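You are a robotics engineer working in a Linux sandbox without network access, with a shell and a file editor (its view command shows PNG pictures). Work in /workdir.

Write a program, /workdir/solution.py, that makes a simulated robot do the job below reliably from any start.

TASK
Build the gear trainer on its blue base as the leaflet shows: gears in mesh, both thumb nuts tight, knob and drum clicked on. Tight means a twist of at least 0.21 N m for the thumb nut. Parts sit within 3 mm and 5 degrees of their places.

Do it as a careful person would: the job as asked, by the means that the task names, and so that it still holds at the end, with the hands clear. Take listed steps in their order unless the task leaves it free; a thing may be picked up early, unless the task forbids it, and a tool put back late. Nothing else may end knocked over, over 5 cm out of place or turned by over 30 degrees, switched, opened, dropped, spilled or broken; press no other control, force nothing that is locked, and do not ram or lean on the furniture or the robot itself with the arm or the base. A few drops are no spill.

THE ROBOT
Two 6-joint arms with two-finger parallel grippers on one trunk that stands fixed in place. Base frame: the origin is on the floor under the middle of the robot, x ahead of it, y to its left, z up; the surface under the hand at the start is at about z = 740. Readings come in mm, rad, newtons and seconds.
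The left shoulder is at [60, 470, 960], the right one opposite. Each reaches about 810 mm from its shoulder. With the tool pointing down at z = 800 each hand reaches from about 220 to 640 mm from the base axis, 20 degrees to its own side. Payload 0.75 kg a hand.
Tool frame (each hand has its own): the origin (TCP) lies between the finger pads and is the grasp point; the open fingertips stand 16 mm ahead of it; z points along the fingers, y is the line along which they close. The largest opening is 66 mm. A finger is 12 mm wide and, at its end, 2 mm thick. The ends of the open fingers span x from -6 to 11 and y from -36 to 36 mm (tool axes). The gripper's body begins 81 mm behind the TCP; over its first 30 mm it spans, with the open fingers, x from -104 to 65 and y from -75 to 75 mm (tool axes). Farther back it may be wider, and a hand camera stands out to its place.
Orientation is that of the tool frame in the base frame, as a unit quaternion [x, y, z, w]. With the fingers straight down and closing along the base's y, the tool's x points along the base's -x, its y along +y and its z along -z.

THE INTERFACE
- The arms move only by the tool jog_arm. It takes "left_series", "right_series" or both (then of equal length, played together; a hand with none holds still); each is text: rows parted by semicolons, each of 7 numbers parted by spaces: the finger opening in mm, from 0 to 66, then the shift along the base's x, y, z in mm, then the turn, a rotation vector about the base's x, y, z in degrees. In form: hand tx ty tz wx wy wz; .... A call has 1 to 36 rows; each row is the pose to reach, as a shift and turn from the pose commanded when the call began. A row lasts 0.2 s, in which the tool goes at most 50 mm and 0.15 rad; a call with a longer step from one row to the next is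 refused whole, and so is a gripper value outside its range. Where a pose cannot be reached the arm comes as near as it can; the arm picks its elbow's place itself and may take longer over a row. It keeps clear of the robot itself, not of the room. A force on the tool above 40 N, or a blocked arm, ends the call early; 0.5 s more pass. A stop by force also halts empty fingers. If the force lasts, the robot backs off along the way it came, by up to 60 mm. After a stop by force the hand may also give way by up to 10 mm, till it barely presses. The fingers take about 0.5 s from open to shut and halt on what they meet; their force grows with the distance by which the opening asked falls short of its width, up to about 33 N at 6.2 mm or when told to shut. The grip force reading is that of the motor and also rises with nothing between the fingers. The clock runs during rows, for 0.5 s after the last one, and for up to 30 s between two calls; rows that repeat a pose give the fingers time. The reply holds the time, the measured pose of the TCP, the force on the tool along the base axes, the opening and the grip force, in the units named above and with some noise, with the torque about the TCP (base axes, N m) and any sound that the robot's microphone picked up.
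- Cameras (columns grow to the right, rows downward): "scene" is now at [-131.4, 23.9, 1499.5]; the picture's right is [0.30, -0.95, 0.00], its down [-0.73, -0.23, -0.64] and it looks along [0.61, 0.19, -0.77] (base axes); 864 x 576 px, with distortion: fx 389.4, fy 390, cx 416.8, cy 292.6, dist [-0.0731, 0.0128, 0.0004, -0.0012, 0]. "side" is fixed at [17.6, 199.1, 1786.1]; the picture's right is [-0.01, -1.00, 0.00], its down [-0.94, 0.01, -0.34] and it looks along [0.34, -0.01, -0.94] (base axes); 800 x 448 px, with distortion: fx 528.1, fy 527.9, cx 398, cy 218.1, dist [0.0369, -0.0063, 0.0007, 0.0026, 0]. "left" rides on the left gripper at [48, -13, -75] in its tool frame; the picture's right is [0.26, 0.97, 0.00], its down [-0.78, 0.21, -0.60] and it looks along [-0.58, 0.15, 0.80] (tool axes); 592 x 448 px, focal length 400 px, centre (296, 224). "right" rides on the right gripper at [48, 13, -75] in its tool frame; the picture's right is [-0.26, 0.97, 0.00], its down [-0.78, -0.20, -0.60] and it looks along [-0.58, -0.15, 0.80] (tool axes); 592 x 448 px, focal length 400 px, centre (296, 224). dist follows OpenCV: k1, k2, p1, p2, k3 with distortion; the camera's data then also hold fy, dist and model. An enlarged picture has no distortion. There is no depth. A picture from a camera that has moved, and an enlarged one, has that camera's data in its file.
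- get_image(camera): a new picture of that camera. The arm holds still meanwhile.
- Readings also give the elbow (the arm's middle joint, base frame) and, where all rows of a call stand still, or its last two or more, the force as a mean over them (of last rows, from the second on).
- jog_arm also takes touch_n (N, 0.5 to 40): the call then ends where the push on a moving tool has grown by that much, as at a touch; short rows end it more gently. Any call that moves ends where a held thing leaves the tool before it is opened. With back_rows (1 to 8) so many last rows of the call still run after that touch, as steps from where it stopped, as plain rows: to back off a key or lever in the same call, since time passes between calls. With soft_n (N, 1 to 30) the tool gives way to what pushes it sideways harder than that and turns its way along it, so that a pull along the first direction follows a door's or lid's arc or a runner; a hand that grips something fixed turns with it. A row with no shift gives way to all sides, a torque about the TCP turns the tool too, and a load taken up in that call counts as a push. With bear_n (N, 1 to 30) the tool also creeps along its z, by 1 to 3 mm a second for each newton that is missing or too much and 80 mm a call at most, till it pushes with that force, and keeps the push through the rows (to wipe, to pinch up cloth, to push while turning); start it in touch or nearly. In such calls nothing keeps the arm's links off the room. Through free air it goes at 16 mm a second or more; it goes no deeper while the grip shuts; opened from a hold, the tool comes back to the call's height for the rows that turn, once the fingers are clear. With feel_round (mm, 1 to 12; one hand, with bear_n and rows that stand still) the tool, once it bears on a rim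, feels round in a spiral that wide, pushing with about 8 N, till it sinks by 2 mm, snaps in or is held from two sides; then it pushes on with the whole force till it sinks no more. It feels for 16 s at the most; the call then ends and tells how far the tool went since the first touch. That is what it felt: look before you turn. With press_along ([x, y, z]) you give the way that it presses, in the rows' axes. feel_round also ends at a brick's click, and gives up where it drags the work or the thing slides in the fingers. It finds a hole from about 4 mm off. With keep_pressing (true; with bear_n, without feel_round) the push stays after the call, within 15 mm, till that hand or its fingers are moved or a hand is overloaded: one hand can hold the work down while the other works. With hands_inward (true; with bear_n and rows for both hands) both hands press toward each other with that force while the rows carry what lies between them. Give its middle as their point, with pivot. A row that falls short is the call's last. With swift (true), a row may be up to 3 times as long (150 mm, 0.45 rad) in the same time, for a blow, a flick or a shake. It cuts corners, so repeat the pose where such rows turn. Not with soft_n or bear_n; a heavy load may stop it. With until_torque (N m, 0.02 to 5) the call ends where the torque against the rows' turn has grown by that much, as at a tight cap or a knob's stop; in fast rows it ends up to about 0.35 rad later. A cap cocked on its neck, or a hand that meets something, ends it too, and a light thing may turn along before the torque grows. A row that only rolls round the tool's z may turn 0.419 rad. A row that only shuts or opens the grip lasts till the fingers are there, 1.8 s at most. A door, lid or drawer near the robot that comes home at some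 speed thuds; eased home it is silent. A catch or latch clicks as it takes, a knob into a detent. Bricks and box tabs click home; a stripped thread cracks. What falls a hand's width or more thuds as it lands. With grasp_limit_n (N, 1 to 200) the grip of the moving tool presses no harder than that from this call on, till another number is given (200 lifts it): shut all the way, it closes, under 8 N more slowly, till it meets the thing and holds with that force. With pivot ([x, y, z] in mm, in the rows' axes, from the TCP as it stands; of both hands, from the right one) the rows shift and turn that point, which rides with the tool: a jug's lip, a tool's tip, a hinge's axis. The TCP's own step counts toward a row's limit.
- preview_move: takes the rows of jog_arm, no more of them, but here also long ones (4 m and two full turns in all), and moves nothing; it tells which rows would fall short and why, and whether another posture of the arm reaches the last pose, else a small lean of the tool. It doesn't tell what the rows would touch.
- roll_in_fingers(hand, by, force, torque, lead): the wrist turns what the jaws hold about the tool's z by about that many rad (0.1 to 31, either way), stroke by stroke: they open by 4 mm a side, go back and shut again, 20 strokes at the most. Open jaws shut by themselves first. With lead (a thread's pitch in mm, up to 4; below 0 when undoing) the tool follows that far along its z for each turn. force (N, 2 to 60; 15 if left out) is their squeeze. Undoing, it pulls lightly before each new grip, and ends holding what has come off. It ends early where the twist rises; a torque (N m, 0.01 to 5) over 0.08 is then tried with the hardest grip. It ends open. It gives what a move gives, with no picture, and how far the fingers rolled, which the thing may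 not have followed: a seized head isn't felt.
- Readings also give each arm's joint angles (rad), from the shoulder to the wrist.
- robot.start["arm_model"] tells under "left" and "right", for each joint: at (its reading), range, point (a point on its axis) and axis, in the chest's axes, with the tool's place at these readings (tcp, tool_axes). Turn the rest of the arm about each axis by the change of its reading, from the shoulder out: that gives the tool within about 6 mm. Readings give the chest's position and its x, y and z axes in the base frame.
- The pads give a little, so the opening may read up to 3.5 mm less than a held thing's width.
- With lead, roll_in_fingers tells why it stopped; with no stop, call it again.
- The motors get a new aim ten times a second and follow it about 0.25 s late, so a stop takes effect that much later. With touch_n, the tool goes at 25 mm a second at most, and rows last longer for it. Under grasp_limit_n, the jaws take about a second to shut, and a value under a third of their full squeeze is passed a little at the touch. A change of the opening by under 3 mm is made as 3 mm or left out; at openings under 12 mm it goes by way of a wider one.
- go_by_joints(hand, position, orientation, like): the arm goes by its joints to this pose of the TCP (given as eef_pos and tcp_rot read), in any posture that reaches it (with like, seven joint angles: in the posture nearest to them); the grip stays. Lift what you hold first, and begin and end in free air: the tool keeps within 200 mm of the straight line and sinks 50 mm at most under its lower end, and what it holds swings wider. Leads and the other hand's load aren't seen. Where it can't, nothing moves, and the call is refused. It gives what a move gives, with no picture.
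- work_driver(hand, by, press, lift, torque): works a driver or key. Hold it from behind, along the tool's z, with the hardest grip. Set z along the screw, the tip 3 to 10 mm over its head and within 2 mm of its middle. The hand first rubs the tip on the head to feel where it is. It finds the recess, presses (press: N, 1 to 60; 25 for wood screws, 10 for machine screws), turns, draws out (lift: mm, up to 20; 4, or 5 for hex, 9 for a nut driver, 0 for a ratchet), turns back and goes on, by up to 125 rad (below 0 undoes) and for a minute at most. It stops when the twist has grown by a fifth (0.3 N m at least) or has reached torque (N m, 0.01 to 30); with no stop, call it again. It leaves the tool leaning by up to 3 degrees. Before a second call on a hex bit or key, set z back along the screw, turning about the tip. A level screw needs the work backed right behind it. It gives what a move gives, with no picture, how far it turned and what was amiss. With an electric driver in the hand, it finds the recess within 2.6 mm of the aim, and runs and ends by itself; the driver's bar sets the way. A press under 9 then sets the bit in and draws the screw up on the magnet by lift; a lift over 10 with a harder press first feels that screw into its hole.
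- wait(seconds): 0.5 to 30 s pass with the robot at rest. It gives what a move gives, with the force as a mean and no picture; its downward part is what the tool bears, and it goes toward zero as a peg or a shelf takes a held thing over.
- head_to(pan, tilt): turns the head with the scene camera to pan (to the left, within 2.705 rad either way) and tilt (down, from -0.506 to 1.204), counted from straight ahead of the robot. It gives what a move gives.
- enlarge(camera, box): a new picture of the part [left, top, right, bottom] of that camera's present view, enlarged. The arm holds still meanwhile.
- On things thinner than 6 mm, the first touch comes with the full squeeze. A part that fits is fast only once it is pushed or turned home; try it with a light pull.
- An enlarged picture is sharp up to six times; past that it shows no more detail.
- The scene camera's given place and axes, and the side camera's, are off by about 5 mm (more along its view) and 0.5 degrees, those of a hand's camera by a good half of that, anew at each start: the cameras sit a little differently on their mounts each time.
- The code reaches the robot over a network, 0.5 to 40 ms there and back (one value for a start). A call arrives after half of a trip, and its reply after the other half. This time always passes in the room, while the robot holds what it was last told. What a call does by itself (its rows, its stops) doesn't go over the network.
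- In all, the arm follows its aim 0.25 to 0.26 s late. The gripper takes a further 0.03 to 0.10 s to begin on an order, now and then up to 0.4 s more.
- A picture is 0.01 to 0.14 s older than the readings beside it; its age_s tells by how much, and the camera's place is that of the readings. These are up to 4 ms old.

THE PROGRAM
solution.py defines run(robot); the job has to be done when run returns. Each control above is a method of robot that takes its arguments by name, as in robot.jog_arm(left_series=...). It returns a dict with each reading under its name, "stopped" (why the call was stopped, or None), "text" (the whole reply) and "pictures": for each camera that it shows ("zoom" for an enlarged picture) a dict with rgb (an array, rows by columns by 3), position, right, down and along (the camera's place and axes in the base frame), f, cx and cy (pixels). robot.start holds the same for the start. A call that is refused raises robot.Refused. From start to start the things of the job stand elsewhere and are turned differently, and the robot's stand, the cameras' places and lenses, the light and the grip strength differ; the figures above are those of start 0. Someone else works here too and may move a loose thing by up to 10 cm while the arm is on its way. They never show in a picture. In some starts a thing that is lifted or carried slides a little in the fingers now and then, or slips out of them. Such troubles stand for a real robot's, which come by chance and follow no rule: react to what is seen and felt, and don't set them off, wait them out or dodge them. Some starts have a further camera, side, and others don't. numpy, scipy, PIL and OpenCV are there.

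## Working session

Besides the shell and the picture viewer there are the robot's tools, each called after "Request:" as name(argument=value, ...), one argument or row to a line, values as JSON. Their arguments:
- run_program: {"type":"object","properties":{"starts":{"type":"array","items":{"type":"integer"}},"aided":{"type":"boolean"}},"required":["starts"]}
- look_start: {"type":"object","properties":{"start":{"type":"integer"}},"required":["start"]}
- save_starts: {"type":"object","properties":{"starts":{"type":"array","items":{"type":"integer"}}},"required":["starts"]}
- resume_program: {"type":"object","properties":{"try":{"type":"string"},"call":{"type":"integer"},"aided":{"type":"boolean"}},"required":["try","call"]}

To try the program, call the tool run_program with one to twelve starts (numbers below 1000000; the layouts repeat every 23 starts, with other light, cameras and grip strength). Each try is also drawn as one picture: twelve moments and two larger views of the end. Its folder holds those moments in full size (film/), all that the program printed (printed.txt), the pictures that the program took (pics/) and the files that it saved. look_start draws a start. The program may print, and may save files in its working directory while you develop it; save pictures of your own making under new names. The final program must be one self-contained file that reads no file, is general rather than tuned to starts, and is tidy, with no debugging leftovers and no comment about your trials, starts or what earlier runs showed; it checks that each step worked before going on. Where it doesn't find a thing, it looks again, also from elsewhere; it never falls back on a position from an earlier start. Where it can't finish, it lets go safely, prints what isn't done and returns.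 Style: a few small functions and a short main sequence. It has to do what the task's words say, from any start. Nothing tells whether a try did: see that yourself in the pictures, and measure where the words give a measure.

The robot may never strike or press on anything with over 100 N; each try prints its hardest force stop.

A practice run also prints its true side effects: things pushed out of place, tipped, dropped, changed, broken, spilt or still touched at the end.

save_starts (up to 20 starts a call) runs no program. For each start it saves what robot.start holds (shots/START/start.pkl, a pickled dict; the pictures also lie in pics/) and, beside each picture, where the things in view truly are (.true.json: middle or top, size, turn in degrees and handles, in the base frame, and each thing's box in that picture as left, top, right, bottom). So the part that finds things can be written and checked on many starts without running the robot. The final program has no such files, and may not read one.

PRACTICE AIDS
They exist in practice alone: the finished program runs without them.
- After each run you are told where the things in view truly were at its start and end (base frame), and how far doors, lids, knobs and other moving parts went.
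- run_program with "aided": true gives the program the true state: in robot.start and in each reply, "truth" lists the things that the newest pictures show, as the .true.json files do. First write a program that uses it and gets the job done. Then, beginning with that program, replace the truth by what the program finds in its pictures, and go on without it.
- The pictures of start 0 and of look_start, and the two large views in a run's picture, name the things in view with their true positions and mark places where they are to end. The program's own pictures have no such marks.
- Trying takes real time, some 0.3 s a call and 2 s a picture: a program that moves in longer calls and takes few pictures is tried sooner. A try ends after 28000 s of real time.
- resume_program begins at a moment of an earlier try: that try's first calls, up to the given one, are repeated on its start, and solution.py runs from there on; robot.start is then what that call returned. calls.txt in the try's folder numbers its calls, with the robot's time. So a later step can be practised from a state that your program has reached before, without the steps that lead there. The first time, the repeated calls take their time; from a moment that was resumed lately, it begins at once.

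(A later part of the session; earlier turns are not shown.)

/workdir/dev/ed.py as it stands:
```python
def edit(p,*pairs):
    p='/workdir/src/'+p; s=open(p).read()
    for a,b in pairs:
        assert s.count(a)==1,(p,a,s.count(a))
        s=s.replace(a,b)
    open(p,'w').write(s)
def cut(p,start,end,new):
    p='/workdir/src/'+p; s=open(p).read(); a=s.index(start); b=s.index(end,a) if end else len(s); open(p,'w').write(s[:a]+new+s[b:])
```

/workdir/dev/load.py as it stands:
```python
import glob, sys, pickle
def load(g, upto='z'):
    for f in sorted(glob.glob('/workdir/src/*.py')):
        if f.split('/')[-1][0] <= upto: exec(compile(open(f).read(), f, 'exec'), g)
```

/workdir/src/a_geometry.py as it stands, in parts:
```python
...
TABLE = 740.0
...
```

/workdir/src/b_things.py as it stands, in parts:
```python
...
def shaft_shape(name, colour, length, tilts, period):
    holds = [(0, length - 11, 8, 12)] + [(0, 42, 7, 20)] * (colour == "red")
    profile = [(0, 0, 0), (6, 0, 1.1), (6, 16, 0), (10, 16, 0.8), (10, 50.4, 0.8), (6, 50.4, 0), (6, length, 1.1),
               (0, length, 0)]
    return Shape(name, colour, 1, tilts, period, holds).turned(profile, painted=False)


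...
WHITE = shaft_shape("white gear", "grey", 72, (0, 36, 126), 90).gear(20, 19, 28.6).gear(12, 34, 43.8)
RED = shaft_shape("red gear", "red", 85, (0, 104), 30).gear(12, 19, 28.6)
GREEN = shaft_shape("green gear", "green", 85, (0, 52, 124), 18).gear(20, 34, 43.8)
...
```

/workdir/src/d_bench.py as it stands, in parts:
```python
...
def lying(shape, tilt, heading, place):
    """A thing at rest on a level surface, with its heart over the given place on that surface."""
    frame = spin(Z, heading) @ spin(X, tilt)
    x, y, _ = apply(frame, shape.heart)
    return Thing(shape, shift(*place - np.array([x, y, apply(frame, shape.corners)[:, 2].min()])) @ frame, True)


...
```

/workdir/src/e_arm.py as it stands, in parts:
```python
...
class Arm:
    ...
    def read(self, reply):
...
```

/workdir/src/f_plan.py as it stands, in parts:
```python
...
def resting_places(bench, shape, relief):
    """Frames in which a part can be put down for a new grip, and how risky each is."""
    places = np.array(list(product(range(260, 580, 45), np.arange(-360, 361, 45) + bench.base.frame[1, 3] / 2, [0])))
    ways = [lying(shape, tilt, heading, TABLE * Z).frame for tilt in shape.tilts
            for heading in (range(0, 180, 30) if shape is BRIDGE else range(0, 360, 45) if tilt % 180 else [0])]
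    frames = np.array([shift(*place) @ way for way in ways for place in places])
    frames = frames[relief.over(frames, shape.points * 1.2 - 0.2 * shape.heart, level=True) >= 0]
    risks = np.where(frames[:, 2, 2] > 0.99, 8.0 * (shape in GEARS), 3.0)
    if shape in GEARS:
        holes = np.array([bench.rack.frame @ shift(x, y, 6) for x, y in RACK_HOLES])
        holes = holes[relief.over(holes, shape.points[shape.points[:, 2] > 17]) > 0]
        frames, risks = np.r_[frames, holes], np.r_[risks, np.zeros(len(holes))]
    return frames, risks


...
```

```bash
cd /workdir && cat src/e_arm.py
```

```text
# ---------------------------------------------------------------- an arm

UPPER_ARM, FOREARM, HAND, KINK = 305.85, 300.0, 199.75, 0.19595
DOWN = pose(np.diag([-1.0, 1.0, -1.0]))
WIDE = 66.0
TIP = np.array([3.4, 0, 16.2])                                  # the middle of the fingertips, in the tool frame
STIFFNESS = np.array([43, 265, 227, 10.4, 37, 10.4]) * 1000     # of the joints, in N mm to the radian
FIXED = spread([0.05, 0.05, 0.05, 0.02, 0.02, 0.02])
WANDER = spread([0.5, 0.5, 0.5, 0.15, 0.15, 0.15])              # what joint offsets don't explain of the tool's pose
PLAY = block_diag(np.diag(rad([0.4, 0.4, 0.4, 1.5, 1.5, 1.5]) ** 2), 4 * np.eye(3), WANDER)    # in a strange posture


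def shoulder(hand):
    return np.array([60.0, -470.0 * SIDE[hand], 960.0])


def forward(hand, joints, about=None):
    """The tool's pose at the joint angles, and the shift and turn that each joint gives to a point."""
    roll, frame, points, axes = SIDE[hand] * Z, pose(place=shoulder(hand)), [], []
    links = zip((roll, Y, Y, roll, Y, roll), joints + (0, KINK, -KINK, 0, 0, 0), (0, UPPER_ARM, FOREARM, 0, 0, HAND))
    for axis, turned, length in links:
        points.append(frame[:3, 3])
        axes.append(frame[:3, :3] @ axis)
        frame = frame @ pose(turn(axis * turned)) @ shift(0, 0, length)
    about = frame[:3, 3] if about is None else about
    return frame, np.c_[np.cross(axes, about - np.array(points)), axes].T


def inverse(hand, tools):
    """The joint angles for tool poses. The elbow comes out nearly straight where they are out of reach."""
    x, y, z = (tools[..., :3, 3] - HAND * tools[..., :3, 2] - shoulder(hand)).T
    cos = np.clip((x * x + y * y + z * z - UPPER_ARM ** 2 - FOREARM ** 2) / (2 * UPPER_ARM * FOREARM), -1, 0.995)
    swing, bend = np.arctan2(y, x), np.arccos(cos)
    dip = np.arctan2(np.hypot(x, y), z) - np.arctan2(FOREARM * np.sin(bend), UPPER_ARM + FOREARM * cos)
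    forearm = Rotation.from_euler("ZY", np.stack([swing, dip + bend], -1)).as_matrix()
    wrist = (forearm.swapaxes(-1, -2) @ tools[..., :3, :3]).T
    joints = [swing, dip - KINK, bend + KINK, np.arctan2(wrist[2, 1], wrist[2, 0]),
              np.arccos(np.clip(wrist[2, 2], -1, 1)), np.arctan2(wrist[1, 2], -wrist[0, 2])]
    return np.stack(joints, -1) * np.array([SIDE[hand], 1, 1, SIDE[hand], 1, SIDE[hand]])


def aim_for(hand, joints, heading, force=(0, 0, 0)):
    """The pose to command so that the joints arrive, in spite of their sag and friction, and push with a force."""
    tool, slopes = forward(hand, joints)
    levers = forward(hand, joints, apply(tool, -110 * Z))[1][2] / 1000
    sag = levers * (0, 45, 30, 170, -50, 0)
    friction = np.array([1.8, max(-35 * levers[1] - 3, 9), 5.1, 1, 2.3, 0.5])
    return forward(hand, joints + (sag + friction * heading) / 1000 + force @ slopes[:3] / STIFFNESS)[0]


def finger_sections(gap):
    """The cross sections of both fingers at the tip, the knuckle and the root."""
    sections = [(-1.6, 8.4, 0, 1.85, 16.2), (-18.2, 18.2, 4.5, 23.1, -32.5), (-25, 25, 5, 25, -62)]
    finger = np.array([[(x0, y0, z), (x1, y0, z), (x1, y1, z), (x0, y1, z)] for x0, x1, y0, y1, z in sections])
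    return [(finger + gap / 2 * Y) * (1, side, 1) for side in (-1, 1)]


def fingers_shape(gap):
    shape = Shape("fingers")
    for tip, knuckle, root in finger_sections(gap):
        inward = -np.sign(tip[2, 1]) * Y
        shape.line(tip[0], knuckle[0], inward, inward, 1.5).line(tip[0], tip[1], inward, inward, 0.8)
        shape.line(tip[2], knuckle[2], X, X, 1.5).line(tip[1], tip[2], X, X, 0.5).solid(np.r_[tip, knuckle, root])
    return shape


def between(start, end, shares):
    step = step_between(start, end, start[:3, 3])
    return [nudged(start, step * share, start[:3, 3]) for share in shares]


def eased(count):
    return np.sin(np.arange(1, count + 1) / count * np.pi / 2) ** 2


class Arm:
    """Moves one arm in the bench's frame. Its camera keeps a Kalman estimate of the readings' errors."""

    def __init__(self, robot, hand):
        self.robot, self.hand, side = robot, hand, SIDE[hand]
        self.errors = np.zeros(15)          # joint offsets, shift of the bench, and what is left at the tool
        self.doubt = block_diag(np.diag(rad([0.8, 0.8, 0.8, 2.5, 2.5, 2.5]) ** 2), 144 * np.eye(3), WANDER)
        axes = [[-0.256 * side, -0.776, -0.576], [0.967, -0.206 * side, -0.153 * side], [0, -0.596, 0.803]]
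        self.mount = pose(Rotation.from_matrix(axes).as_matrix(), (48, 13 * side, -74.5))
        self.opening, self.load = WIDE, None            # a held thing's frame is given in the tool frame
        self.joints, self.snaps = None, []              # snaps: where the tool was when one was heard
        self.read(robot.start)
        self.heading, self.unsure = np.zeros(6), 100.0
        self.aim = aim_for(hand, self.joints, self.heading)

    def read(self, reply):
        self.reply = reply
        place, quaternion = self.reading("eef_pos"), self.reading("tcp_rot")
        joints = inverse(self.hand, pose(Rotation.from_quat(quaternion).as_matrix(), place))
        kept = 1.0 if self.joints is None else np.exp(-norm(joints - self.joints) / 0.25)
        fading = np.r_[np.ones(9), np.full(6, min(kept, 0.97))]
        self.joints, self.errors = joints, self.errors * fading
        self.doubt = self.doubt * np.outer(fading, fading)
        self.doubt[9:, 9:] += (1 - fading[-1] ** 2) * WANDER
        if any("snap" in line for line in reply.get("text", "").splitlines() if line.startswith("heard")):
            self.snaps.append(self.tool[:3, 3])

    def reading(self, name):
        return np.array(self.reply[f"{self.hand}_{name}"])

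    @property
    def tool(self):
        tool = shift(*self.errors[6:9]) @ forward(self.hand, self.joints + self.errors[:6])[0]
        return nudged(tool, self.errors[9:], tool[:3, 3])

    @property
    def gap(self):
        return float(self.reading("finger_gap"))

    @property
    def roll(self):
        """The wrist's last joint, in degrees clockwise as seen from above."""
        return np.degrees(SIDE[self.hand] * (self.joints[5] + self.errors[5]))

    @property
    def held(self):
        return replace(self.load, frame=self.tool @ self.load.frame)

    def joints_for(self, tools):
        tools = np.array(tools)
        tools[..., :3, :3] = turn(-self.errors[12:]) @ tools[..., :3, :3]
        tools[..., :3, 3] -= self.errors[6:9] + self.errors[9:12]
        return inverse(self.hand, tools) - self.errors[:6]

    def jog(self, aims, **options):
        """Plays commanded poses as rows. Tells whether they ran to their end."""
        for first in range(0, len(aims), 22):
            batch = aims[first:first + 22]
            steps = [step_between(self.aim, aim, self.aim[:3, 3]) for aim in batch]
            rows = "; ".join(" ".join(f"{v:.3f}" for v in (self.opening, *s[:3], *np.degrees(s[3:]))) for s in steps)
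            self.read(self.robot.jog_arm(**{f"{self.hand}_series": rows}, **options))
            self.aim = batch[-1]
            if self.reply["stopped"]:
                self.aim, self.heading, self.unsure = forward(self.hand, self.joints)[0], np.zeros(6), 100.0
            if self.load and self.gap < 5:
                name, self.load = self.load.shape.name, None
                raise Failed(f"the {name} slipped out of the fingers")
            if self.reply["stopped"]:
                return False
        return True

    def follow(self, tools, force=None, **options):
        """Runs through poses. Without a force the way is free, so a miss is put down to the aim."""
        aims, first = [self.aim], self.joints
        last = first
        for joints in self.joints_for(tools):
            moves = abs(joints - last) > (0.0006, 0.001, 0.002, 0.002, 0.002, 0.002)
            self.heading, last = np.where(moves, np.sign(joints - last), self.heading), np.where(moves, joints, last)
            aim = aim_for(self.hand, joints, self.heading, np.zeros(3) if force is None else force)
            step = step_between(aims[-1], aim, aims[-1][:3, 3])
            count = int(max(norm(step[:3]) / 48, norm(step[3:]) / 0.14)) + 1
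            aims += between(aims[-1], aim, np.arange(1, count + 1) / count)
        heading = self.heading  #dev
        done = self.jog(aims[1:] + aims[-1:], **options)
        miss = step_between(tools[-1], self.tool, tools[-1][:3, 3])
        note("move", self.hand, "free" if force is None else force, "miss", miss * (1, 1, 1, 57.3, 57.3, 57.3), "q", (joints - self.joints) * 1000, "hd", heading.astype(int), "F", self.reading("contact_force"), "gap", self.reading("finger_gap"), self.reply["stopped"] or "", level=2)  #dev
        record(self.hand, first, joints, inverse(self.hand, aim), self.joints, heading, force is None, self.reading('contact_force'), self.reading('ft_torque'), self.load and self.load.shape.name, len(aims), miss, self.unsure)  #dev
        if done and force is None:
            self.unsure += 0.2 + (norm(joints - first) / 0.3) ** 2
            self.unsure /= 1 + self.unsure
            self.aim = nudged(self.aim, self.unsure * miss, self.aim[:3, 3])
        return done

    def move(self, target, pace=20.0, force=None, **options):
        """Goes straight to a pose, by pace mm to a row."""
        step = step_between(self.tool, target, self.tool[:3, 3])
        count = int(max(norm(step[:3]) / pace, norm(step[3:]) / 0.07)) + 2
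        return self.follow(between(self.tool, target, eased(count)), force, **options)

    def set_fingers(self, opening, **options):
        self.opening = min(opening, WIDE)
        self.jog([self.aim] * 3, **options)

    def view(self):
        picture = self.robot.get_image(camera=self.hand)["pictures"][self.hand]
        return View(picture, self.tool @ self.mount)

    def blockers(self):
        fingers = Thing(fingers_shape(self.gap), self.tool)
        return [fingers, self.held] if self.load else [fingers]

    def find_mount(self, views):
        """Finds how the camera sits on the hand, by the outline of the open fingers."""
        fingers = Thing(fingers_shape(self.gap), np.eye(4))
        fingers.shape.solids = []
        for view in views:
            view.frame = self.mount
        rough = best(slide(view, fingers, 6) for view in views)
        match = fit(views, rough.thing, spread([4, 4, 4, 0.3, 0.3, 0.3]), prior=fingers, reaches=(8, 5, 3, 2, 1.2))
        note("mount", self.hand, match.score, match.thing.frame[:3, 3])  #dev
        self.mount = inv(match.thing.frame) @ self.mount

    def slopes(self, point):
        """How a point that rides with the tool shifts and turns with each of the errors."""
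        lever = np.eye(6)
        lever[:3, 3:] = np.cross(np.eye(3), point - self.tool[:3, 3]).T
        joints = forward(self.hand, self.joints + self.errors[:6], point - self.errors[6:9])[1]
        return np.c_[joints, np.eye(6, 3), lever]

    def sight(self, view, thing, doubt, others, span=0.0, least=0.28):
        """Finds a thing in this hand's view and corrects the tool's pose by it. The match lacks a thing if it's poor."""
        tool, slopes = self.tool, self.slopes(thing.heart)
        view.frame = tool @ self.mount
        expected = slopes @ self.doubt @ slopes.T + doubt
        blockers = self.blockers() + [other for other in others if other is not thing]
        rolls = np.arange(-6, 7, 2) if np.trace(expected[3:, 3:] - doubt[3:, 3:]) > rad(2) ** 2 else [0]
        guesses = [replace(thing, frame=nudged(thing.frame, np.r_[0, 0, 0, view.frame[:3, 2] * rad(roll)], thing.heart))
                   for roll in rolls]
        span = max(span, 2.5 * np.sqrt(np.trace(expected[:3, :3])))
        rough = best(slide(view, guess, span, blockers) for guess in guesses)
        match = fit([view], rough.thing, expected, blockers, thing, (10, 6, 4, 2, 1.5, 1.2)[0 if span > 8 else 2:])
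        note("sight", self.hand, thing.shape.name, "span", span, "rough", rough.score, "score", match.score, "off", step_between(thing.frame, match.thing.frame, thing.heart) * (1, 1, 1, 57.3, 57.3, 57.3), picture=(view, [match.thing], blockers))  #dev
        if match.score < least:
            return replace(match, thing=None)
        gain = self.doubt @ slopes.T @ inv(expected)
        self.errors = self.errors + gain @ step_between(match.thing.frame, thing.frame, thing.heart)
        self.doubt = self.doubt - gain @ (expected - match.doubt) @ gain.T
        view.frame = self.tool @ self.mount
        return replace(match, thing=replace(thing, frame=self.tool @ inv(tool) @ match.thing.frame))

    def take_bearing(self, view, base, others):
        """Corrects the tool's pose by the base. If that fits badly, the arm may be much farther off than thought."""
        score = self.sight(view, base, FIXED, others).score
        if score < 0.5:
            self.doubt = self.doubt + PLAY
            if not self.sight(view, base, FIXED, others, least=max(score, 0.25) + 0.2).thing:
                self.doubt = self.doubt - PLAY

    def sight_load(self, view, others):
        """Checks how the held thing sits in the fingers, and finds it again if it has slid. Tells if it was seen."""
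        held, blockers, tip = self.held, self.blockers()[:1] + others, apply(self.tool, TIP)
        match = fit([view], held, spread([0.15, 0.1, 0.15, 0.25, 0.3, 3], self.tool), blockers)
        first = match.score  #dev
        for degrees in (0, -8, 8, -16, 16, -24, 24)[:1 if match.score > 0.5 else None]:
            guess = replace(held, frame=nudged(held.frame, np.r_[0, 0, 0, self.tool[:3, 1] * rad(degrees)], tip))
            slid = fit([view], slide(view, guess, 10, blockers).thing, spread([3, 0.4, 3, 1.5, 5, 4], self.tool),
                       blockers, guess, (8, 5, 3, 2, 1.5, 1.2))
            match = best([match, replace(slid, score=slid.score - 0.1 - abs(degrees) / 400)])
        note("load", self.hand, held.shape.name, "first", first, "score", match.score, "off (tool)", np.kron(np.eye(2), self.tool[:3, :3].T) @ step_between(held.frame, match.thing.frame, held.heart) * (1, 1, 1, 57.3, 57.3, 57.3), picture=(view, [match.thing], blockers))  #dev
        if match.score > 0.2:
            self.load = replace(held, frame=inv(self.tool) @ match.thing.frame)
        return match.score > 0.2
```

```bash
cd /workdir && cat src/d_bench.py
```

```text
# ---------------------------------------------------------------- the bench

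class Failed(Exception):
    """A step didn't work."""


def top_at(things, points):
    """The height of the highest thing over each of the points, or of the table."""
    heights = np.full(points.shape[:-1], TABLE)
    for thing in things:
        back = inv(thing.frame)
        for planes in thing.shape.solids:
            enters, leaves = pierce(planes, apply(back, points * (1, 1, 0) + 2000 * Z), -back[:3, 2])
            heights = np.where(enters < leaves, np.maximum(heights, 2000 - enters), heights)
    return heights


def lying(shape, tilt, heading, place):
    """A thing at rest on a level surface, with its heart over the given place on that surface."""
    frame = spin(Z, heading) @ spin(X, tilt)
    x, y, _ = apply(frame, shape.heart)
    return Thing(shape, shift(*place - np.array([x, y, apply(frame, shape.corners)[:, 2].min()])) @ frame, True)


def on_ray(view, thing, pixel):
    """The thing shifted level, so that its heart shows at the pixel."""
    return replace(thing, frame=shift(*view.at_height(pixel, thing.heart[2]) - thing.heart) @ thing.frame)


def settle(view, match, blockers, floor=None):
    """Makes a rough match exact: finds a gear's teeth, then fits the pose near to how it lies."""
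    height = match.thing.heart[2] if floor is None else floor
    thing = on_ray(view, replace(match.thing, frame=shift(0, 0, height - match.thing.heart[2]) @ match.thing.frame),
                   view.pixels(match.thing.heart))
    level = thing.tilt < 1 or thing.tilt > 179
    doubt = spread([6, 6, 1, 1, 1, 8] if level else [6, 6, 3, 8, 8, 10])
    if thing.shape in GEARS:
        thing = fit([view], thing, doubt, blockers, reaches=(6, 4)).thing if not level else thing
        thing = best(slide(view, turned, 2.5, blockers) for turned in phases(thing)).thing
    return fit([view], thing, doubt, blockers)


def overlaps(thing, others):
    """Whether a thing would stand inside one of the others."""
    points = apply(thing.frame, (thing.shape.spots[:, 0] + thing.shape.heart) / 2)
    return any(norm(thing.heart - other.heart) < 15 or any(
        (np.c_[apply(inv(other.frame), points), np.ones(len(points))] @ planes.T < -1).all(1).any()
        for planes in other.shape.solids) for other in others)


def disc(width):
    return cv2.getStructuringElement(cv2.MORPH_ELLIPSE, [int(width) | 1] * 2)


def outlines(mask):
    return cv2.findContours(mask, cv2.RETR_EXTERNAL, cv2.CHAIN_APPROX_NONE)[0]


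def blobs(view, colour, known=()):
    """The middle, long axis and length (pixels) of each patch of a colour that isn't on a known thing."""
    scale = view.scale(view.at_height(view.size / 2, TABLE))
    mask = (view.colour(colour) > 0.4).astype(np.uint8)
    for thing in known:
        for piece in thing.shape.pieces:
            hull = cv2.convexHull(np.clip(view.pixels(apply(thing.frame, piece)), -9999, 9999).astype(np.int32))
            cv2.polylines(cv2.fillConvexPoly(mask, hull, 0), [hull], True, 0, int(2 * scale) + 1)
    mask = cv2.morphologyEx(cv2.morphologyEx(mask, cv2.MORPH_OPEN, disc(2.5 * scale)), cv2.MORPH_CLOSE, disc(3 * scale))
    mask = cv2.drawContours(mask, outlines(mask), -1, 1, -1)
    for outline in outlines(cv2.morphologyEx(mask, cv2.MORPH_OPEN, disc((13 if colour == "grey" else 7) * scale))):
        middle, sides, degrees = cv2.minAreaRect(outline)
        degrees += 90 * (sides[1] > sides[0])
        yield np.array(middle), np.array([np.cos(rad(degrees)), np.sin(rad(degrees))]), max(sides)


def recognise(view, shape, blob, floor, blockers):
    """How well, and in which pose, a shape that rests at the floor's height explains a patch of colour."""
    pixel, axis, length = blob
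    ends = view.at_height([pixel, pixel + axis], floor)
    across = np.degrees(np.arctan2(*(ends[1] - ends[0])[1::-1])) + 90
    length, size = length / view.scale(ends[0]), np.ptp(shape.spots[:, 0], axis=0).max()
    span = 35 if shape is BRIDGE else max(12, (length - size) / 2)
    found = Match(None, 0.0)
    for tilt in shape.tilts if 0.45 * size < length < size + 75 else ():
        headings = (across + np.arange(-6, 7, 2) if shape is BRIDGE else range(0, 360, 15) if tilt % 180
                    else range(0, 18, 6) if shape.period else [0])
        guesses = [on_ray(view, lying(shape, tilt, heading, floor * Z), pixel) for heading in headings]
        rough = sorted((slide(view, guess, span, blockers) for guess in guesses), key=lambda match: -match.score)
        match = best(with_colour(view, settle(view, match, blockers, guesses[0].heart[2]), blockers)
                     for match in rough[:2])
        found = best([found, replace(match, score=match.score * (0.9 if tilt and shape not in GEARS else 1))])
        if found.score > 0.6 and tilt:
            break
    return found


class Bench:
    """What is known about the things on the table, in the frame that the scene camera gives."""

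    def __init__(self, robot, arms):
        self.robot, self.arms, self.things = robot, arms, []
        self.ghosts = []            # things that a close look didn't bear out
        self.correction = np.eye(4)
        self.whole = self.table_colour = self.base = self.rack = None

    def find_fixtures(self):
        """Finds the base, turning the head if need be, and then the rack and the leaflet beside it."""
        for pan in (0.0, 0.5, -0.5, None):
            self.whole = self.robot.get_image(camera="scene")["pictures"]["scene"]
            self.table_colour = np.percentile(self.whole["rgb"][200:330, 330:530], 65, axis=(0, 1))
            if self.find_base():
                break
            if pan is None:
                raise Failed("the blue base isn't to be seen")
            self.robot.head_to(pan=pan, tilt=0.85)
        self.rack = self.find_fixture(RACK, (46, 285), (60, 60, 20), 40)
        self.find_fixture(LEAFLET, (215, 30), (150, 330, 300), 110)

    def zoom(self, middle, half):
        """An enlarged scene picture that holds a box standing on the table."""
        corners = np.array(list(product((-1, 1), (-1, 1), (0, 1)))) * half + (*middle[:2], TABLE)
        view = View(self.whole, self.correction @ camera_frame(self.whole))
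        flat = (view.pixels(corners) - view.centre) / view.f
        bend = self.whole.get("dist", [0])[0] * np.minimum((flat ** 2).sum(1, keepdims=True), 1.5)
        pixels = np.clip(flat * (1 + bend) * view.f + view.centre, 0, view.size).astype(int)
        picture = self.robot.enlarge(camera="scene", box=[*pixels.min(0).tolist(), *pixels.max(0).tolist()])
        picture = picture["pictures"]["zoom"]
        return View(picture, self.correction @ camera_frame(picture), self.table_colour)

    def bare_table(self, view):
        """The colour of the table round the base."""
        points = apply(self.base.frame, [(x, y, 0) for x in range(-120, 121, 15) for y in range(-180, 181, 15)])
        points = points[view.inside(view.pixels(points)) & ~hidden(view.eye, points, self.things, 8)]
        return np.median(sample(view.rgb, view.pixels(points)[None])[0], axis=0) + 6

    def find_base(self):
        """Finds the base, and corrects the scene camera's pose by the base's size and levelness."""
        whole = View(self.whole, camera_frame(self.whole), self.table_colour)
        places = [whole.at_height(pixel, TABLE + PLATE) for pixel, _, length in blobs(whole, "blue") if length > 50]
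        for place in sorted(places, key=lambda place: norm(place - (450, 0, TABLE)))[:4]:
            view = self.zoom(place, (70, 170, 90))
            rough = best(slide(view, lying(BASE, 0, heading, place - PLATE * Z), 25) for heading in range(-30, 31, 2))
            match = fit([view], rough.thing, spread([20, 20, 20, 0.5, 0.5, 5]), reaches=(8, 5, 3, 2, 1.5, 1.2))
            if match.score > 0.4:
                seen = match.thing.frame
                level = pose(turn_between(seen[:3, 2], Z) @ seen[:3, :3], view.at_height(view.pixels(seen[:3, 3]), TABLE))
                self.correction = level @ inv(seen)
                self.base, view.frame = Thing(BASE, level), self.correction @ view.frame
                self.things.append(self.base)
                self.table_colour = self.bare_table(view)
                break
        return self.base

    def find_fixture(self, shape, near, half, span):
        place = apply(self.base.frame, (*near, 0))
        view = self.zoom(place + (half[0] - 60) * X, np.add(half, (40, 40, 0)))
        guesses = [Thing(shape, self.base.frame @ shift(*near, 0) @ spin(Z, heading)) for heading in range(-12, 13, 2)]
        rough = best(slide(view, guess, span, [self.base]) for guess in guesses)
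        match = settle(view, rough, [self.base], guesses[0].heart[2])
        self.things.append(match.thing)
        return match.thing

    def loose(self, shape=None):
        return [thing for thing in self.things if thing.loose and shape in (None, thing.shape)]

    def missing(self, shape):
        return shape.count - sum(thing.shape is shape for thing in self.things)

    def survey(self):
        """Looks for the missing parts in the scene camera's pictures."""
        y = self.base.frame[1, 3]
        self.search([self.zoom((x, y + aside), (140, 165, 70)) for x in (340, 610) for aside in (-310, 0, 310)])

    def search(self, views, blockers=()):
        """Adds the missing parts that the views show."""
        for sure, colour in product((True, False), ("brass", "red", "green", "black", "grey")):
            known = [thing for thing in self.things if thing.shape.deck is None or (thing.shape, colour) == (RACK, "grey")]
            wanted = any(shape.colour == colour and self.missing(shape) for shape in PARTS)
            patches = [(view, blob) for view in views if wanted for blob in blobs(view, colour, [*known, *blockers])]
            matches = []
            for view, blob in sorted(patches, key=lambda patch: abs(patch[1][0] / patch[0].size - 0.5).max()):
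                matches += self.explain(view, blob, colour, [*self.things, *blockers])
                self.accept(matches, 0.55)
            self.accept(matches, 0.55 if sure else 0.3)

    def explain(self, view, blob, colour, blockers):
        """The matches of the missing parts with a patch of colour."""
        place = view.at_height(blob[0], TABLE)
        covers = [thing for thing in self.things if hidden(view.eye, place[None], [thing], 1)[0]]
        if (not 215 < place[0] < 800 or abs(place[1] - self.base.frame[1, 3]) > 500
                or any(thing.shape.colour == colour for thing in covers)):
            return []
        floors = [TABLE] + [TABLE + thing.shape.deck for thing in covers if thing.shape.deck]
        return [recognise(view, shape, blob, floor, blockers) for floor in floors
                for shape in PARTS if shape.colour == colour and self.missing(shape)]

    def accept(self, matches, least):
        for match in sorted(matches, key=lambda match: -match.score):
            if (match.score > least and self.missing(match.thing.shape)
                    and not overlaps(match.thing, self.things + self.ghosts * int(least < 0.5))):
                self.things.append(match.thing)
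                match.thing.score = match.score  #dev
```

```bash
cd /workdir && cat src/c_vision.py
```

```text
# ---------------------------------------------------------------- seeing

def ramp(values, low, high):
    return np.clip((values - low) / (high - low), 0, 1)


class View:
    """A picture with its camera's pose, and the maps that shapes are matched against."""

    def __init__(self, picture, frame, table_colour=None):
        self.rgb, self.frame, self.table_colour = picture["rgb"].astype(np.float32), frame, table_colour
        if table_colour is None:
            some = self.rgb[::4, ::4].reshape(-1, 3)
            self.table_colour = np.median(some[some.sum(1) >= np.percentile(some.sum(1), 75)], axis=0) + 6
        self.f, self.centre = picture["f"], np.array([picture["cx"], picture["cy"]])
        self.size = np.array(self.rgb.shape[1::-1])
        self.tone = cv2.GaussianBlur(np.sqrt(self.rgb + 8) * 16, (0, 0), 0.7)
        self.maps = {}

    @property
    def eye(self):
        return self.frame[:3, 3]

    def pixels(self, points):
        seen = (points - self.eye) @ self.frame[:3, :3]
        return seen[..., :2] / np.maximum(seen[..., 2:], 1) * self.f + self.centre

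    def at_height(self, pixels, height):
        flat = (np.asarray(pixels, float) - self.centre) / self.f
        rays = np.concatenate([flat, np.ones_like(flat[..., :1])], -1) @ self.frame[:3, :3].T
        return self.eye + rays * (height - self.eye[2]) / np.minimum(rays[..., 2:], -0.01)

    def inside(self, pixels, border=3):
        return ((pixels > border) & (pixels < self.size - 1 - border)).all(-1)

    def scale(self, point):
        """Pixels to the millimetre at a point."""
        return self.f / max((point - self.eye) @ self.frame[:3, 2], 20)

    def directions(self, blur):
        """Edge directions as doubled-angle vectors: of length 1 on an edge, 0 on a plain surface."""
        if blur not in self.maps:
            tone = cv2.GaussianBlur(self.tone, (0, 0), max(blur * 0.6, 0.5))
            gx, gy = (cv2.Sobel(tone, -1, *order) / 8 for order in ((1, 0), (0, 1)))
            xx, yy, xy = (gx * gx).sum(2), (gy * gy).sum(2), (gx * gy).sum(2)
            doubled = np.dstack([xx - yy, 2 * xy]) / (xx + yy + 9 / max(blur, 1))[..., None]
            self.maps[blur] = cv2.GaussianBlur(doubled, (0, 0), max(blur * 0.6, 0.3))
        return self.maps[blur]

    def colour(self, name):
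        """How much each pixel has the named colour, judged against the colour of the table."""
        if name not in self.maps:
            tint = np.log((cv2.GaussianBlur(self.rgb, (0, 0), 1.2) + 6) / np.float32(self.table_colour))
            r, g, b = tint.transpose(2, 0, 1)
            bare = np.float32((abs(b - r) < 0.09) & (abs(r - g) < 0.06) & (abs(r) < 0.4))
            cool = b - r - cv2.blur(bare * (b - r), (151, 151)) / (cv2.blur(bare, (151, 151)) + 0.02)
            self.maps.update({
                "blue": ramp(b - r, 0.45, 0.65) * ramp(b - g, 0.1, 0.2),
                "brass": ramp(g - b, 0.15, 0.35) * ramp(r - g, -0.1, 0) * ramp(r - g, 0.45, 0.3),
                "red": ramp(r - g, 0.35, 0.6),
                "green": ramp(g - r, 0.25, 0.5) * ramp(g - b, 0, 0.12),
                "black": ramp(np.maximum(r, b), -0.75, -1.05) * ramp(g, -0.75, -1.05),
                "grey": ramp(cool, 0.025, 0.08) * ramp(cool, 0.55, 0.4) * ramp(r, -1.1, -0.75),
            })
        return self.maps[name]


def camera_frame(picture):
    axes = Rotation.from_matrix(np.c_[picture["right"], picture["down"], picture["along"]])
    return pose(axes.as_matrix(), picture["position"])


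def sample(image, pixels):
    pixels = np.asarray(pixels, np.float32)
    grid = pixels.reshape(len(pixels), -1, 2)
    values = cv2.remap(image, grid[..., 0], grid[..., 1], cv2.INTER_LINEAR, borderMode=cv2.BORDER_REPLICATE)
    return values.reshape(pixels.shape[:-1] + image.shape[2:])


def pierce(planes, starts, rays):
    """Where rays enter and leave a convex solid, in ray lengths. They miss it if they leave first."""
    slope = rays @ planes[:, :3].T
    meets = -(planes[:, 3] + starts @ planes[:, :3].T) / np.where(abs(slope) < 1e-9, 1e-9, slope)
    return np.where(slope <= -1e-9, meets, 0).max(-1), np.where(slope > -1e-9, meets, np.inf).min(-1)


def hidden(eye, points, things, margin=0.0):
    """Which of the points the things hide from the eye."""
    result = np.zeros(len(points), bool)
    for thing in things:
        back = inv(thing.frame)
        start = apply(back, eye)
        rays = apply(back, points) - start
        for planes in thing.shape.solids:
            enters, leaves = pierce(planes - (0, 0, 0, margin), start, rays)
            result |= (enters < leaves) & (enters < 1 - (2.5 + margin) / norm(rays, axis=1))
    return result


def showing(view, thing, samples, blockers):
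    """Those of a thing's samples (each begins with a point in the thing's frame) that a view shows."""
    samples = samples[view.inside(view.pixels(apply(thing.frame, samples[:, 0])))]
    points = apply(thing.frame, samples[:, 0])
    return samples[~(hidden(view.eye, points, [thing]) | hidden(view.eye, points, blockers, 0.7))]


def outline_of(shape, eye):
    """The points and tangents of a shape's edges and sides, and whether they face the eye."""
    points, tangents, one, other = shape.edges.transpose(1, 0, 2)
    facing = np.einsum("nij,nj->ni", shape.edges[:, 2:], unit(eye - points))
    upper = (facing[:, 0] > facing[:, 1]) == (facing.sum(1) > 0)        # which side of a chamfer is the outline
    share = np.where(facing.min(1) > 0, abs(one[:, 2]), upper)[:, None]
    pieces = [np.stack([points - shape.bevels[:, None] * (share * one + (1 - share) * other), tangents], 1)]
    shown = [facing.max(1) > 0.08]
    for (foot, radius, height), sign in product(shape.rods, (-1, 1)):
        towards = (eye - foot) * (1, 1, 0)
        cos = radius / max(norm(towards), radius)
        out = unit(towards) * cos + sign * np.cross(Z, unit(towards)) * np.sqrt(1 - cos * cos)
        heights = np.linspace(1.3, height - 1.3, int(height / 1.5 + 0.1))[:, None] * Z
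        pieces.append(np.stack(np.broadcast_arrays(foot + out * radius + heights, Z), 1))
        shown.append(np.full(len(heights), cos < 0.8))
    return np.concatenate(pieces), np.concatenate(shown)


def contour(view, thing, blockers):
    """The points and tangents of the edges that a thing shows, in its own frame."""
    edges, shown = outline_of(thing.shape, apply(inv(thing.frame), view.eye))
    return showing(view, thing, edges[shown], blockers)


def colour_pixels(view, thing, blockers):
    """The pixels at which a thing should show its colour."""
    spots, eye = thing.shape.spots, apply(inv(thing.frame), view.eye)
    spots = spots[(spots[:, 1] * unit(eye - spots[:, 0])).sum(1) > 0.25]
    return view.pixels(apply(thing.frame, showing(view, thing, spots, blockers)[:, 0]))


def project_edges(view, edges, frame):
    """Each edge sample's point, its pixel and the edge's normal in the picture."""
    points = apply(frame, edges[:, 0])
    pixels = view.pixels(points)
    along = unit(view.pixels(apply(frame, edges[:, 0] + 0.1 * edges[:, 1])) - pixels)
    return points, pixels, along @ [[0, 1], [-1, 0]]


def nearest_edges(view, pixels, normals, reach):
    """How far along each normal the picture's best edge lies, and how clear that edge is."""
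    offsets = np.arange(-int(2 * reach) - 3, int(2 * reach) + 4)
    lines = pixels[:, None] + offsets[:, None] * normals[:, None]
    along = normals[:, None] @ [[0, 1], [-1, 0]]
    one, middle, other = (sample(view.tone, lines + k * along) for k in (-1, 0, 1))
    mean = (one + middle + other) / 3
    slope = norm(mean[:, 2:] - mean[:, :-2], axis=2) / 2
    aslant = norm(other - one, axis=2)[:, 2:-2] / 2
    before, here, after = slope[:, :-2], slope[:, 1:-1], slope[:, 2:]
    peaks = (here > before) & (here >= after) & (here > 1.5 * aslant)
    clear = peaks * here ** 2 / (here ** 2 + 16)
    places = offsets[2:-2] + np.clip((before - after) / np.minimum(2 * (before + after - 2 * here), -1e-6), -1, 1)
    best = (clear * here ** 0.3 * np.exp(-(places / reach) ** 2 / 2)).argmax(1)
    rows = np.arange(len(pixels))
    return places[rows, best], clear[rows, best]


def spread(sigmas, axes=np.eye(3)):
    """The covariance of a pose that is known to sigmas (mm and degrees) along the given axes."""
    both = np.kron(np.eye(2), axes[:3, :3])
    return both @ np.diag(np.r_[sigmas[:3], rad(sigmas[3:])] ** 2) @ both.T


@dataclass
class Match:
    thing: Thing
    score: float            # 1 if all edges are where the shape has them
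    doubt: np.ndarray = None


def slide(view, thing, span, blockers=()):
    """Slides a thing's outline and colour over the picture, by up to span mm, to where they fit best."""
    edges, spots = contour(view, thing, blockers), colour_pixels(view, thing, blockers)
    if len(edges) < 12:
        return Match(thing, -1.0)
    edges = edges[np.linspace(0, len(edges) - 1, min(len(edges), 160)).astype(int)]
    points, pixels, normals = project_edges(view, edges, thing.frame)
    scale = view.scale(points.mean(0))
    blur = 2 if span * scale < 30 else 3
    line = np.linspace(-span, span, 2 * int(np.ceil(span * scale / blur)) + 1)
    shifts = np.stack(np.meshgrid(line, line), -1).reshape(-1, 2)
    doubled = np.c_[normals[:, 0] ** 2 - normals[:, 1] ** 2, 2 * normals.prod(1)].astype(np.float32)
    scores = np.einsum("nsk,nk->s", sample(view.directions(blur), pixels[:, None] + shifts * scale), doubled)
    scores /= len(edges) + 10
    if len(spots) > 3:
        scores *= 0.3 + 0.7 * sample(view.colour(thing.shape.colour), spots[:, None] + shifts * scale).mean(0)
    frame = shift(*view.frame[:3, :2] @ shifts[scores.argmax()]) @ thing.frame
    return Match(replace(thing, frame=frame), scores.max())


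def fit(views, thing, doubt, blockers=(), prior=None, reaches=(5, 3, 2, 1.5, 1.2)):
    """Refines a thing's pose by the edges in the views. doubt is the prior's covariance, about its heart."""
    prior = prior or thing
    about, spring = prior.heart, inv(doubt)
    for k, reach in enumerate(np.repeat(reaches, 2)):
        if k % 4 == 0:
            shown = [(view, edges) for view in views if len(edges := contour(view, thing, blockers)) > 8]
        if not shown:
            return Match(thing, 0.0, doubt)
        slopes, errors, clears = [], [], []
        for view, edges in shown:
            points, pixels, normals = project_edges(view, edges, thing.frame)
            error, clear = nearest_edges(view, pixels, normals, reach)
            depth = (points - view.eye) @ view.frame[:3, 2:3]
            push = np.c_[normals * view.f, -((pixels - view.centre) * normals).sum(1)] @ view.frame[:3, :3].T / depth
            slopes.append(np.c_[push, np.cross(points - about, push)])
            errors.append(error)
            clears.append(clear)
        slope, error, clear = map(np.concatenate, (slopes, errors, clears))
        step, pull = np.zeros(6), spring @ step_between(thing.frame, prior.frame, about)
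        for width in (reach, reach * 0.6, reach * 0.5):
            weighted = slope.T * clear / (1 + ((error - slope @ step) / width) ** 2) ** 2 / (4 * reach)
            step = np.linalg.solve(weighted @ slope + spring, weighted @ error + pull)
        thing = replace(thing, frame=nudged(thing.frame, step, about))
    score = np.sum(clear * np.exp(-((error - slope @ step) / 1.5) ** 2)) / (len(error) + 10)
    return Match(thing, score, inv(weighted @ slope + spring))


def with_colour(view, match, blockers):
    """The match, with a lower score as far as the thing's colour is missing."""
    pixels = colour_pixels(view, match.thing, blockers)
    share = sample(view.colour(match.thing.shape.colour), pixels).mean() if len(pixels) > 3 else 0
    return replace(match, score=match.score * ramp(share, 0.1, 0.55))


def best(matches):
    return max(matches, key=lambda match: match.score)


def phases(thing):
    """A gear in each turn about its shaft that looks different; any other thing as it is."""
    turns = np.arange(0, thing.shape.period, 3) if thing.shape in GEARS else [0]
    return [replace(thing, frame=thing.frame @ spin(Z, degrees)) for degrees in turns]
```

```bash
cd /workdir && cat src/a_geometry.py src/b_shapes.py; cat dev/hooks.py dev/build.py dev/tr.sh dev/lg.sh dev/res.sh
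```

```text
"""Builds the gear trainer with two soft arms, guided by model-based vision.

Lengths are in mm. Poses are 4 x 4 matrices in the robot's base frame. A part's own frame has its
origin in the middle of its underside, and z points up when the part is the right way up.
"""
from contextlib import suppress
from dataclasses import dataclass, replace
from functools import cache
from itertools import product

import cv2
import numpy as np
from numpy import radians as rad
from numpy.linalg import inv, norm
from scipy.linalg import block_diag
from scipy.spatial import ConvexHull
from scipy.spatial.transform import Rotation

# ---------------------------------------------------------------- geometry

X, Y, Z = np.eye(3)
HANDS = ("left", "right")
SIDE = {"left": -1, "right": 1}
TABLE = 740.0


def turn(vector):
    return cv2.Rodrigues(np.asarray(vector, float))[0]


def turn_of(rotation):
    return Rotation.from_matrix(rotation[:3, :3]).as_rotvec()


def pose(rotation=None, place=(0, 0, 0)):
    result = np.eye(4)
    result[:3, 3] = place
    if rotation is not None:
        result[:3, :3] = rotation
    return result


def shift(x, y, z):
    return pose(place=(x, y, z))


def spin(axis, degrees):
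    return pose(turn(axis * rad(degrees)))


def apply(frame, points):
    return np.asarray(points, float) @ frame[:3, :3].T + frame[:3, 3]


def unit(vectors):
    return vectors / np.maximum(norm(vectors, axis=-1, keepdims=True), 1e-9)


def angle(a, b):
    return np.degrees(np.arctan2(norm(np.cross(a, b)), np.dot(a, b)))


def turn_between(a, b):
    return turn(unit(np.cross(a, b)) * rad(angle(a, b)))


def nudged(frame, step, about):
    """The frame turned by step[3:] about a point and shifted by step[:3]."""
    rotation = turn(step[3:])
    return pose(rotation, about + step[:3] - rotation @ about) @ frame


def step_between(old, new, about):
    change = new @ inv(old)
    return np.r_[apply(change, about) - about, turn_of(change)]


def circle(count, phase=0.0):
    a = np.arange(count) * 2 * np.pi / count + phase
    return np.c_[np.cos(a), np.sin(a), np.zeros(count)]


# ---------------------------------------------------------------- shapes

class Shape:
    """A kind of rigid thing as the cameras see it: edges, round rods, convex solids and colour spots."""

    def __init__(self, name, colour=None, count=1, tilts=(0,), period=0, holds=()):
        self.name, self.colour, self.count = name, colour, count
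        self.tilts = tilts                    # in which it can lie, in degrees from upright
        self.period = period                  # the turn after which it looks the same; 0 if it is round
        self.holds = holds                    # where to pinch it: y, z, reach of the fingertips past z, width
        self.edges = np.zeros((0, 4, 3))      # point, tangent, normals of the two faces
        self.bevels = np.zeros(0)             # by how much each edge is chamfered
        self.rods = []                        # foot, radius, height
        self.solids, self.pieces = [], []     # face planes, and corners, of each convex piece
        self.corners = np.zeros((0, 3))
        self.deck = None                      # height of a flat top that parts can fall on
        self.spots = np.zeros((0, 2, 3))      # points that have its colour, and their normals

    @property
    def heart(self):
        return (self.spots[:, 0] if len(self.spots) else self.corners).mean(0)

    @property
    def points(self):
        return np.r_[self.corners, self.spots[:, 0]]

    def add_edges(self, points, tangent, one, other, bevel=0.0):
        self.edges = np.concatenate([self.edges, np.stack(np.broadcast_arrays(points, tangent, one, other), 1)])
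        self.bevels = np.r_[self.bevels, [bevel] * len(points)]
        return self

    def line(self, a, b, one, other, gap=2.0):
        a, b = np.asarray(a, float), np.asarray(b, float)
        count = int(norm(b - a) / gap + 0.77) or 1
        along = (np.arange(count)[:, None] + 0.5) / count
        return self.add_edges(a + along * (b - a), unit(b - a), one, other)

    def outline(self, points, normal, gap=2.0):
        for a, b in zip(points, np.roll(points, -1, 0)):
            self.line(a, b, normal, normal, gap)
        return self

    def paint(self, points, normal):
        self.spots = np.concatenate([self.spots, np.stack(np.broadcast_arrays(points, normal), 1)])
        return self

    def solid(self, points):
        points = np.asarray(points, float)
        self.solids.append(np.unique(ConvexHull(points).equations.round(5), axis=0))
        self.pieces.append(points)
        self.corners = np.concatenate(self.pieces)
        return self

    def drum(self, radius, low, high, at=(0, 0, 0)):
        ring = circle(12) * radius + at
        return self.solid(np.r_[ring + low * Z, ring + high * Z])

    def box(self, low, high, gap=None):
        """A box; with a gap, its edges are sampled too, all but those of its underside."""
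        corners = np.array(list(product(*zip(low, high))), float)
        middle = corners.mean(0)
        for a, b in product(corners, repeat=2) if gap else ():
            if np.count_nonzero(b - a) == 1 and (b - a).sum() > 0 and b[2] > low[2]:
                faces = np.diag(np.sign(a - middle))[a == b]
                self.line(a, b, *faces, gap)
        return self.solid(corners)

    def rings(self, profile, at=(0, 0, 0)):
        """The corner circles of a turned profile that runs anticlockwise in (radius, height, chamfer)."""
        profile = np.array(profile, float)
        normals = unit(np.diff(profile[:, :2], axis=0) @ [[0, -1], [1, 0]])
        for (radius, height, bevel), one, other in zip(profile[1:-1], normals, normals[1:]):
            out = circle(int(radius * 2.5 + 12.1))
            if one[0] * other[1] < one[1] * other[0]:       # a hollow corner shows with its wall
                one = other = max(one, other, key=lambda n: abs(n[0]))
            self.add_edges(out * radius + height * Z + at, np.cross(Z, out),
                           out * one[0] + one[1] * Z, out * other[0] + other[1] * Z, bevel)
        return self

    def turned(self, profile, at=(0, 0, 0), painted=True):
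        for (r0, z0, _), (r1, z1, _) in zip(profile, profile[1:]):
            if r0 == r1 and z1 > z0:
                self.rods.append((np.add(at, z0 * Z), r0, z1 - z0))
                self.drum(r0, z0, z1, at)
                for height in np.linspace(z0, z1, int((z1 - z0) / 6) + 3)[1:-1] if painted else ():
                    self.paint(circle(10) * r0 + height * Z + at, circle(10))
            elif z0 == z1 and abs(r0 - r1) > 3 and painted:
                self.paint(circle(20) * (r0 + r1) / 2 + z0 * Z + at, Z * np.sign(r0 - r1))
        return self.rings(profile, at)

    def hole(self, at, radius, bevel):
        return self.rings([(radius + 9, 0, 0), (radius, 0, bevel), (radius, -9, 0)], at)

    def gear(self, teeth, low, high):
        pitch = 1.5 * teeth
        tooth = np.array([(-4.2, -2.3), (0, -2.3), (2.45, -1), (2.45, 1), (0, 2.3), (-4.2, 2.3)]) + (pitch, 0)
        rim = np.concatenate([out * tooth[:, :1] + np.cross(Z, out) * tooth[:, 1:] for out in circle(teeth)])
        for height, normal in ((low, -Z), (high, Z)):
            self.outline(rim + height * Z, normal, 4.0)
            self.paint(circle(teeth) * (pitch - 5) + height * Z, normal)
        self.paint(circle(teeth) * (pitch + 2) + (low + high) / 2 * Z, circle(teeth))
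        return self.drum(pitch + 2, low, high)


@dataclass(eq=False)
class Thing:
    shape: Shape
    frame: np.ndarray
    loose: bool = False

    @property
    def heart(self):
        return apply(self.frame, self.shape.heart)

    @property
    def tilt(self):
        return angle(self.frame[:3, 2], Z)


# appended to practice builds only
import sys, time, pickle, traceback, os
sys.path.insert(0, '/workdir/dev')
from dbg2 import overlay
np.set_printoptions(linewidth=400, suppress=True, precision=1)
_S = dict(n=0, t=0.0, pic=0, t0=time.time(), c0=time.process_time())
def note(*words, level=1, picture=None):
    tail = ''
    if picture is not None:
        _S['pic'] += 1
        view, things, blockers = picture
        cv2.imwrite(f"ov{_S['pic']:03d}.jpg", overlay(globals(), view, things, blockers)[..., ::-1], [1, 88]); tail = f" [ov{_S['pic']:03d} n{_S['n']}]"
        with open('views.pkl', 'ab') as f: pickle.dump((_S['pic'], _S['n'], view.frame, view.f, view.centre, [(t.shape.name, t.frame) for t in things], [(t.shape.name, t.frame) for t in blockers]), f)
    with open('log.txt', 'a') as f:
        f.write(f"{'  ' * (level - 1)}c{_S['n']} t{_S['t']:.0f} " + ' '.join(f'{w:.2f}' if isinstance(w, (float, np.floating)) or getattr(w, 'shape', 1) == () else str(w) for w in words) + tail + '\n')
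def record(*row):
    with open('moves.pkl', 'ab') as f: pickle.dump(row, f)
_SHAPES = {s.name: s for s in (*PARTS, BASE, RACK, LEAFLET)}
def _flat(t): return t and (t.shape.name, t.frame, t.loose)
def _full(t): return t and Thing(_SHAPES[t[0]], t[1], t[2])
def checkpoint(bench, todo):
    arms = [{**{k: v for k, v in vars(a).items() if k not in ('robot', 'reply')}, 'load': _flat(a.load)} for a in bench.arms]
    rest = {k: v for k, v in vars(bench).items() if k not in ('robot', 'arms', 'things', 'base', 'rack', 'ghosts')}
    pickle.dump((arms, rest, [_flat(t) for t in bench.things], len(todo), _S['t']), open(f"ck{_S['n']:04d}.pkl", 'wb'))
    note('CHECKPOINT', 16 - len(todo), 'cpu', time.process_time() - _S['c0'])
def restore(robot, path):
    arms, rest, things, left, _ = pickle.load(open(path, 'rb'))
    bench = object.__new__(Bench); bench.ghosts = []; vars(bench).update(rest, robot=robot, things=[_full(t) for t in things], arms=[])
    bench.base, bench.rack = bench.things[:2]
    for state in arms:
        arm = object.__new__(Arm); arm.snaps = []; vars(arm).update(state, robot=robot, reply=robot.start, load=_full(state['load'])); bench.arms.append(arm)
    return bench, leaflet_steps()[16 - left:]
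_USUAL = ('left_', 'right_', 'chest', 'head', 'time', 'left joints', 'right joints', 'stops so far')
class Counting:
    def __init__(self, robot):
        self._robot, self.start, self.Refused = robot, robot.start, robot.Refused
    def __getattr__(self, name):
        def call(**kw):
            r = getattr(self._robot, name)(**kw)
            _S['n'] += 1; _S['t'] = r.get('time', _S['t'])
            for line in r.get('text', '').splitlines() if name not in ('get_image', 'enlarge') else ():
                if line.strip() and not line.startswith(_USUAL): note('TEXT', line[:300])
            return r
        return call
_run = run
def run(robot):
    try: _run(Counting(robot))
    except Exception: note('CRASH', traceback.format_exc()); print('CRASH')
    note('END real', time.time() - _S['t0'], 'cpu', time.process_time() - _S['c0'])

def resume(path, steps=16):
    def go(robot):
        bench, todo = restore(robot, path)
        try: build(bench, todo[:steps] if steps < 0 else todo)
        except Failed as e: print('GAVE UP', e)
        park(bench)
        bench.zoom(bench.base.heart, (70, 150, 110))
    return go
if 'RESUME' in globals(): _run = resume(RESUME)
import sys, glob, re
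# usage: build.py [final | experiment.py]
arg = sys.argv[1] if len(sys.argv) > 1 else None
s = ''.join(open(f).read() for f in sorted(glob.glob('/workdir/src/*.py')))
if arg == 'final':
    s = ''.join(l for l in s.splitlines(True) if not l.rstrip().endswith('#dev')).rstrip() + '\n'
else:
    s += (open(arg).read() if arg else '') + '\n' + open('/workdir/dev/hooks.py').read()
open('/workdir/solution.py', 'w').write(s); compile(s, 'solution.py', 'exec'); print(len(s.splitlines()), 'lines')
#!/bin/bash
# tr.sh RUNPREFIX : troubles per start
for d in /workdir/runs/$1*; do r=$(basename $d); echo "== $r"; /workdir/dev/lg.sh $r | grep -E "TROUBLE|NOT HOME|WAIT|FAST|TEXT|CRASH|look round" | grep -vE "torque grew|snap|left the tool" | cut -c1-150 | head -${2:-14}; done
#!/bin/bash
# lg.sh RUN [from] [to] [all]
f=$(ls -d /workdir/runs/$1*|head -1)/log.txt
awk -v a=${2:-0} -v b=${3:-99999} '{n=substr($1,2)+0; if(n>=a&&n<=b)print}' $f | if [ -z "$4" ]; then grep -v '^  '; else cat; fi | grep -v 'stops so far' | sed -E 's/ +/ /g; s/\[ /[/g; s/\. / /g; s/\.\]/]/g; s/-0( |\])/0\1/g; s/; the commanded pose.*//; s/, approached as far as the arm can//; s/ \(the readings are from.*//; s/ \(1 is at the shoulder\)//' | cut -c1-200
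#!/bin/bash
# res.sh RUN CALL : build a solution that resumes from that checkpoint
echo "RESUME = '/workdir/runs/$1/ck$(printf %04d $2).pkl'" > /tmp/res.py; ls /workdir/runs/$1/ck$(printf %04d $2).pkl && python /workdir/dev/build.py /tmp/res.py
```

```bash
cd /workdir && cat > /tmp/e.py <<'EOF'
exec(open('/workdir/dev/ed.py').read())
edit('b_things.py', ('RED = shaft_shape("red gear", "red", 85, (0, 104), 30)', 'RED = shaft_shape("red gear", "red", 85, (0, 104, 76), 30)'))
edit('f_plan.py', ('''    ways = [lying(shape, tilt, heading, TABLE * Z).frame for tilt in shape.tilts
''', '''    steady = shape.tilts[:2] if shape is RED else shape.tilts
    ways = [lying(shape, tilt, heading, TABLE * Z).frame for tilt in steady
'''))
EOF
python /tmp/e.py && python dev/build.py && timeout 500 python dev/offline.py d 9 1 2>&1 | tail -8
```

```text
1753 lines
9 0.7s 7.2s found 16 missing [] offset [-6.7  5.8  0.2] min score 0.65
1 0.7s 8.4s found 16 missing [] offset [-7.5 -2.   0.1] min score 0.52
```

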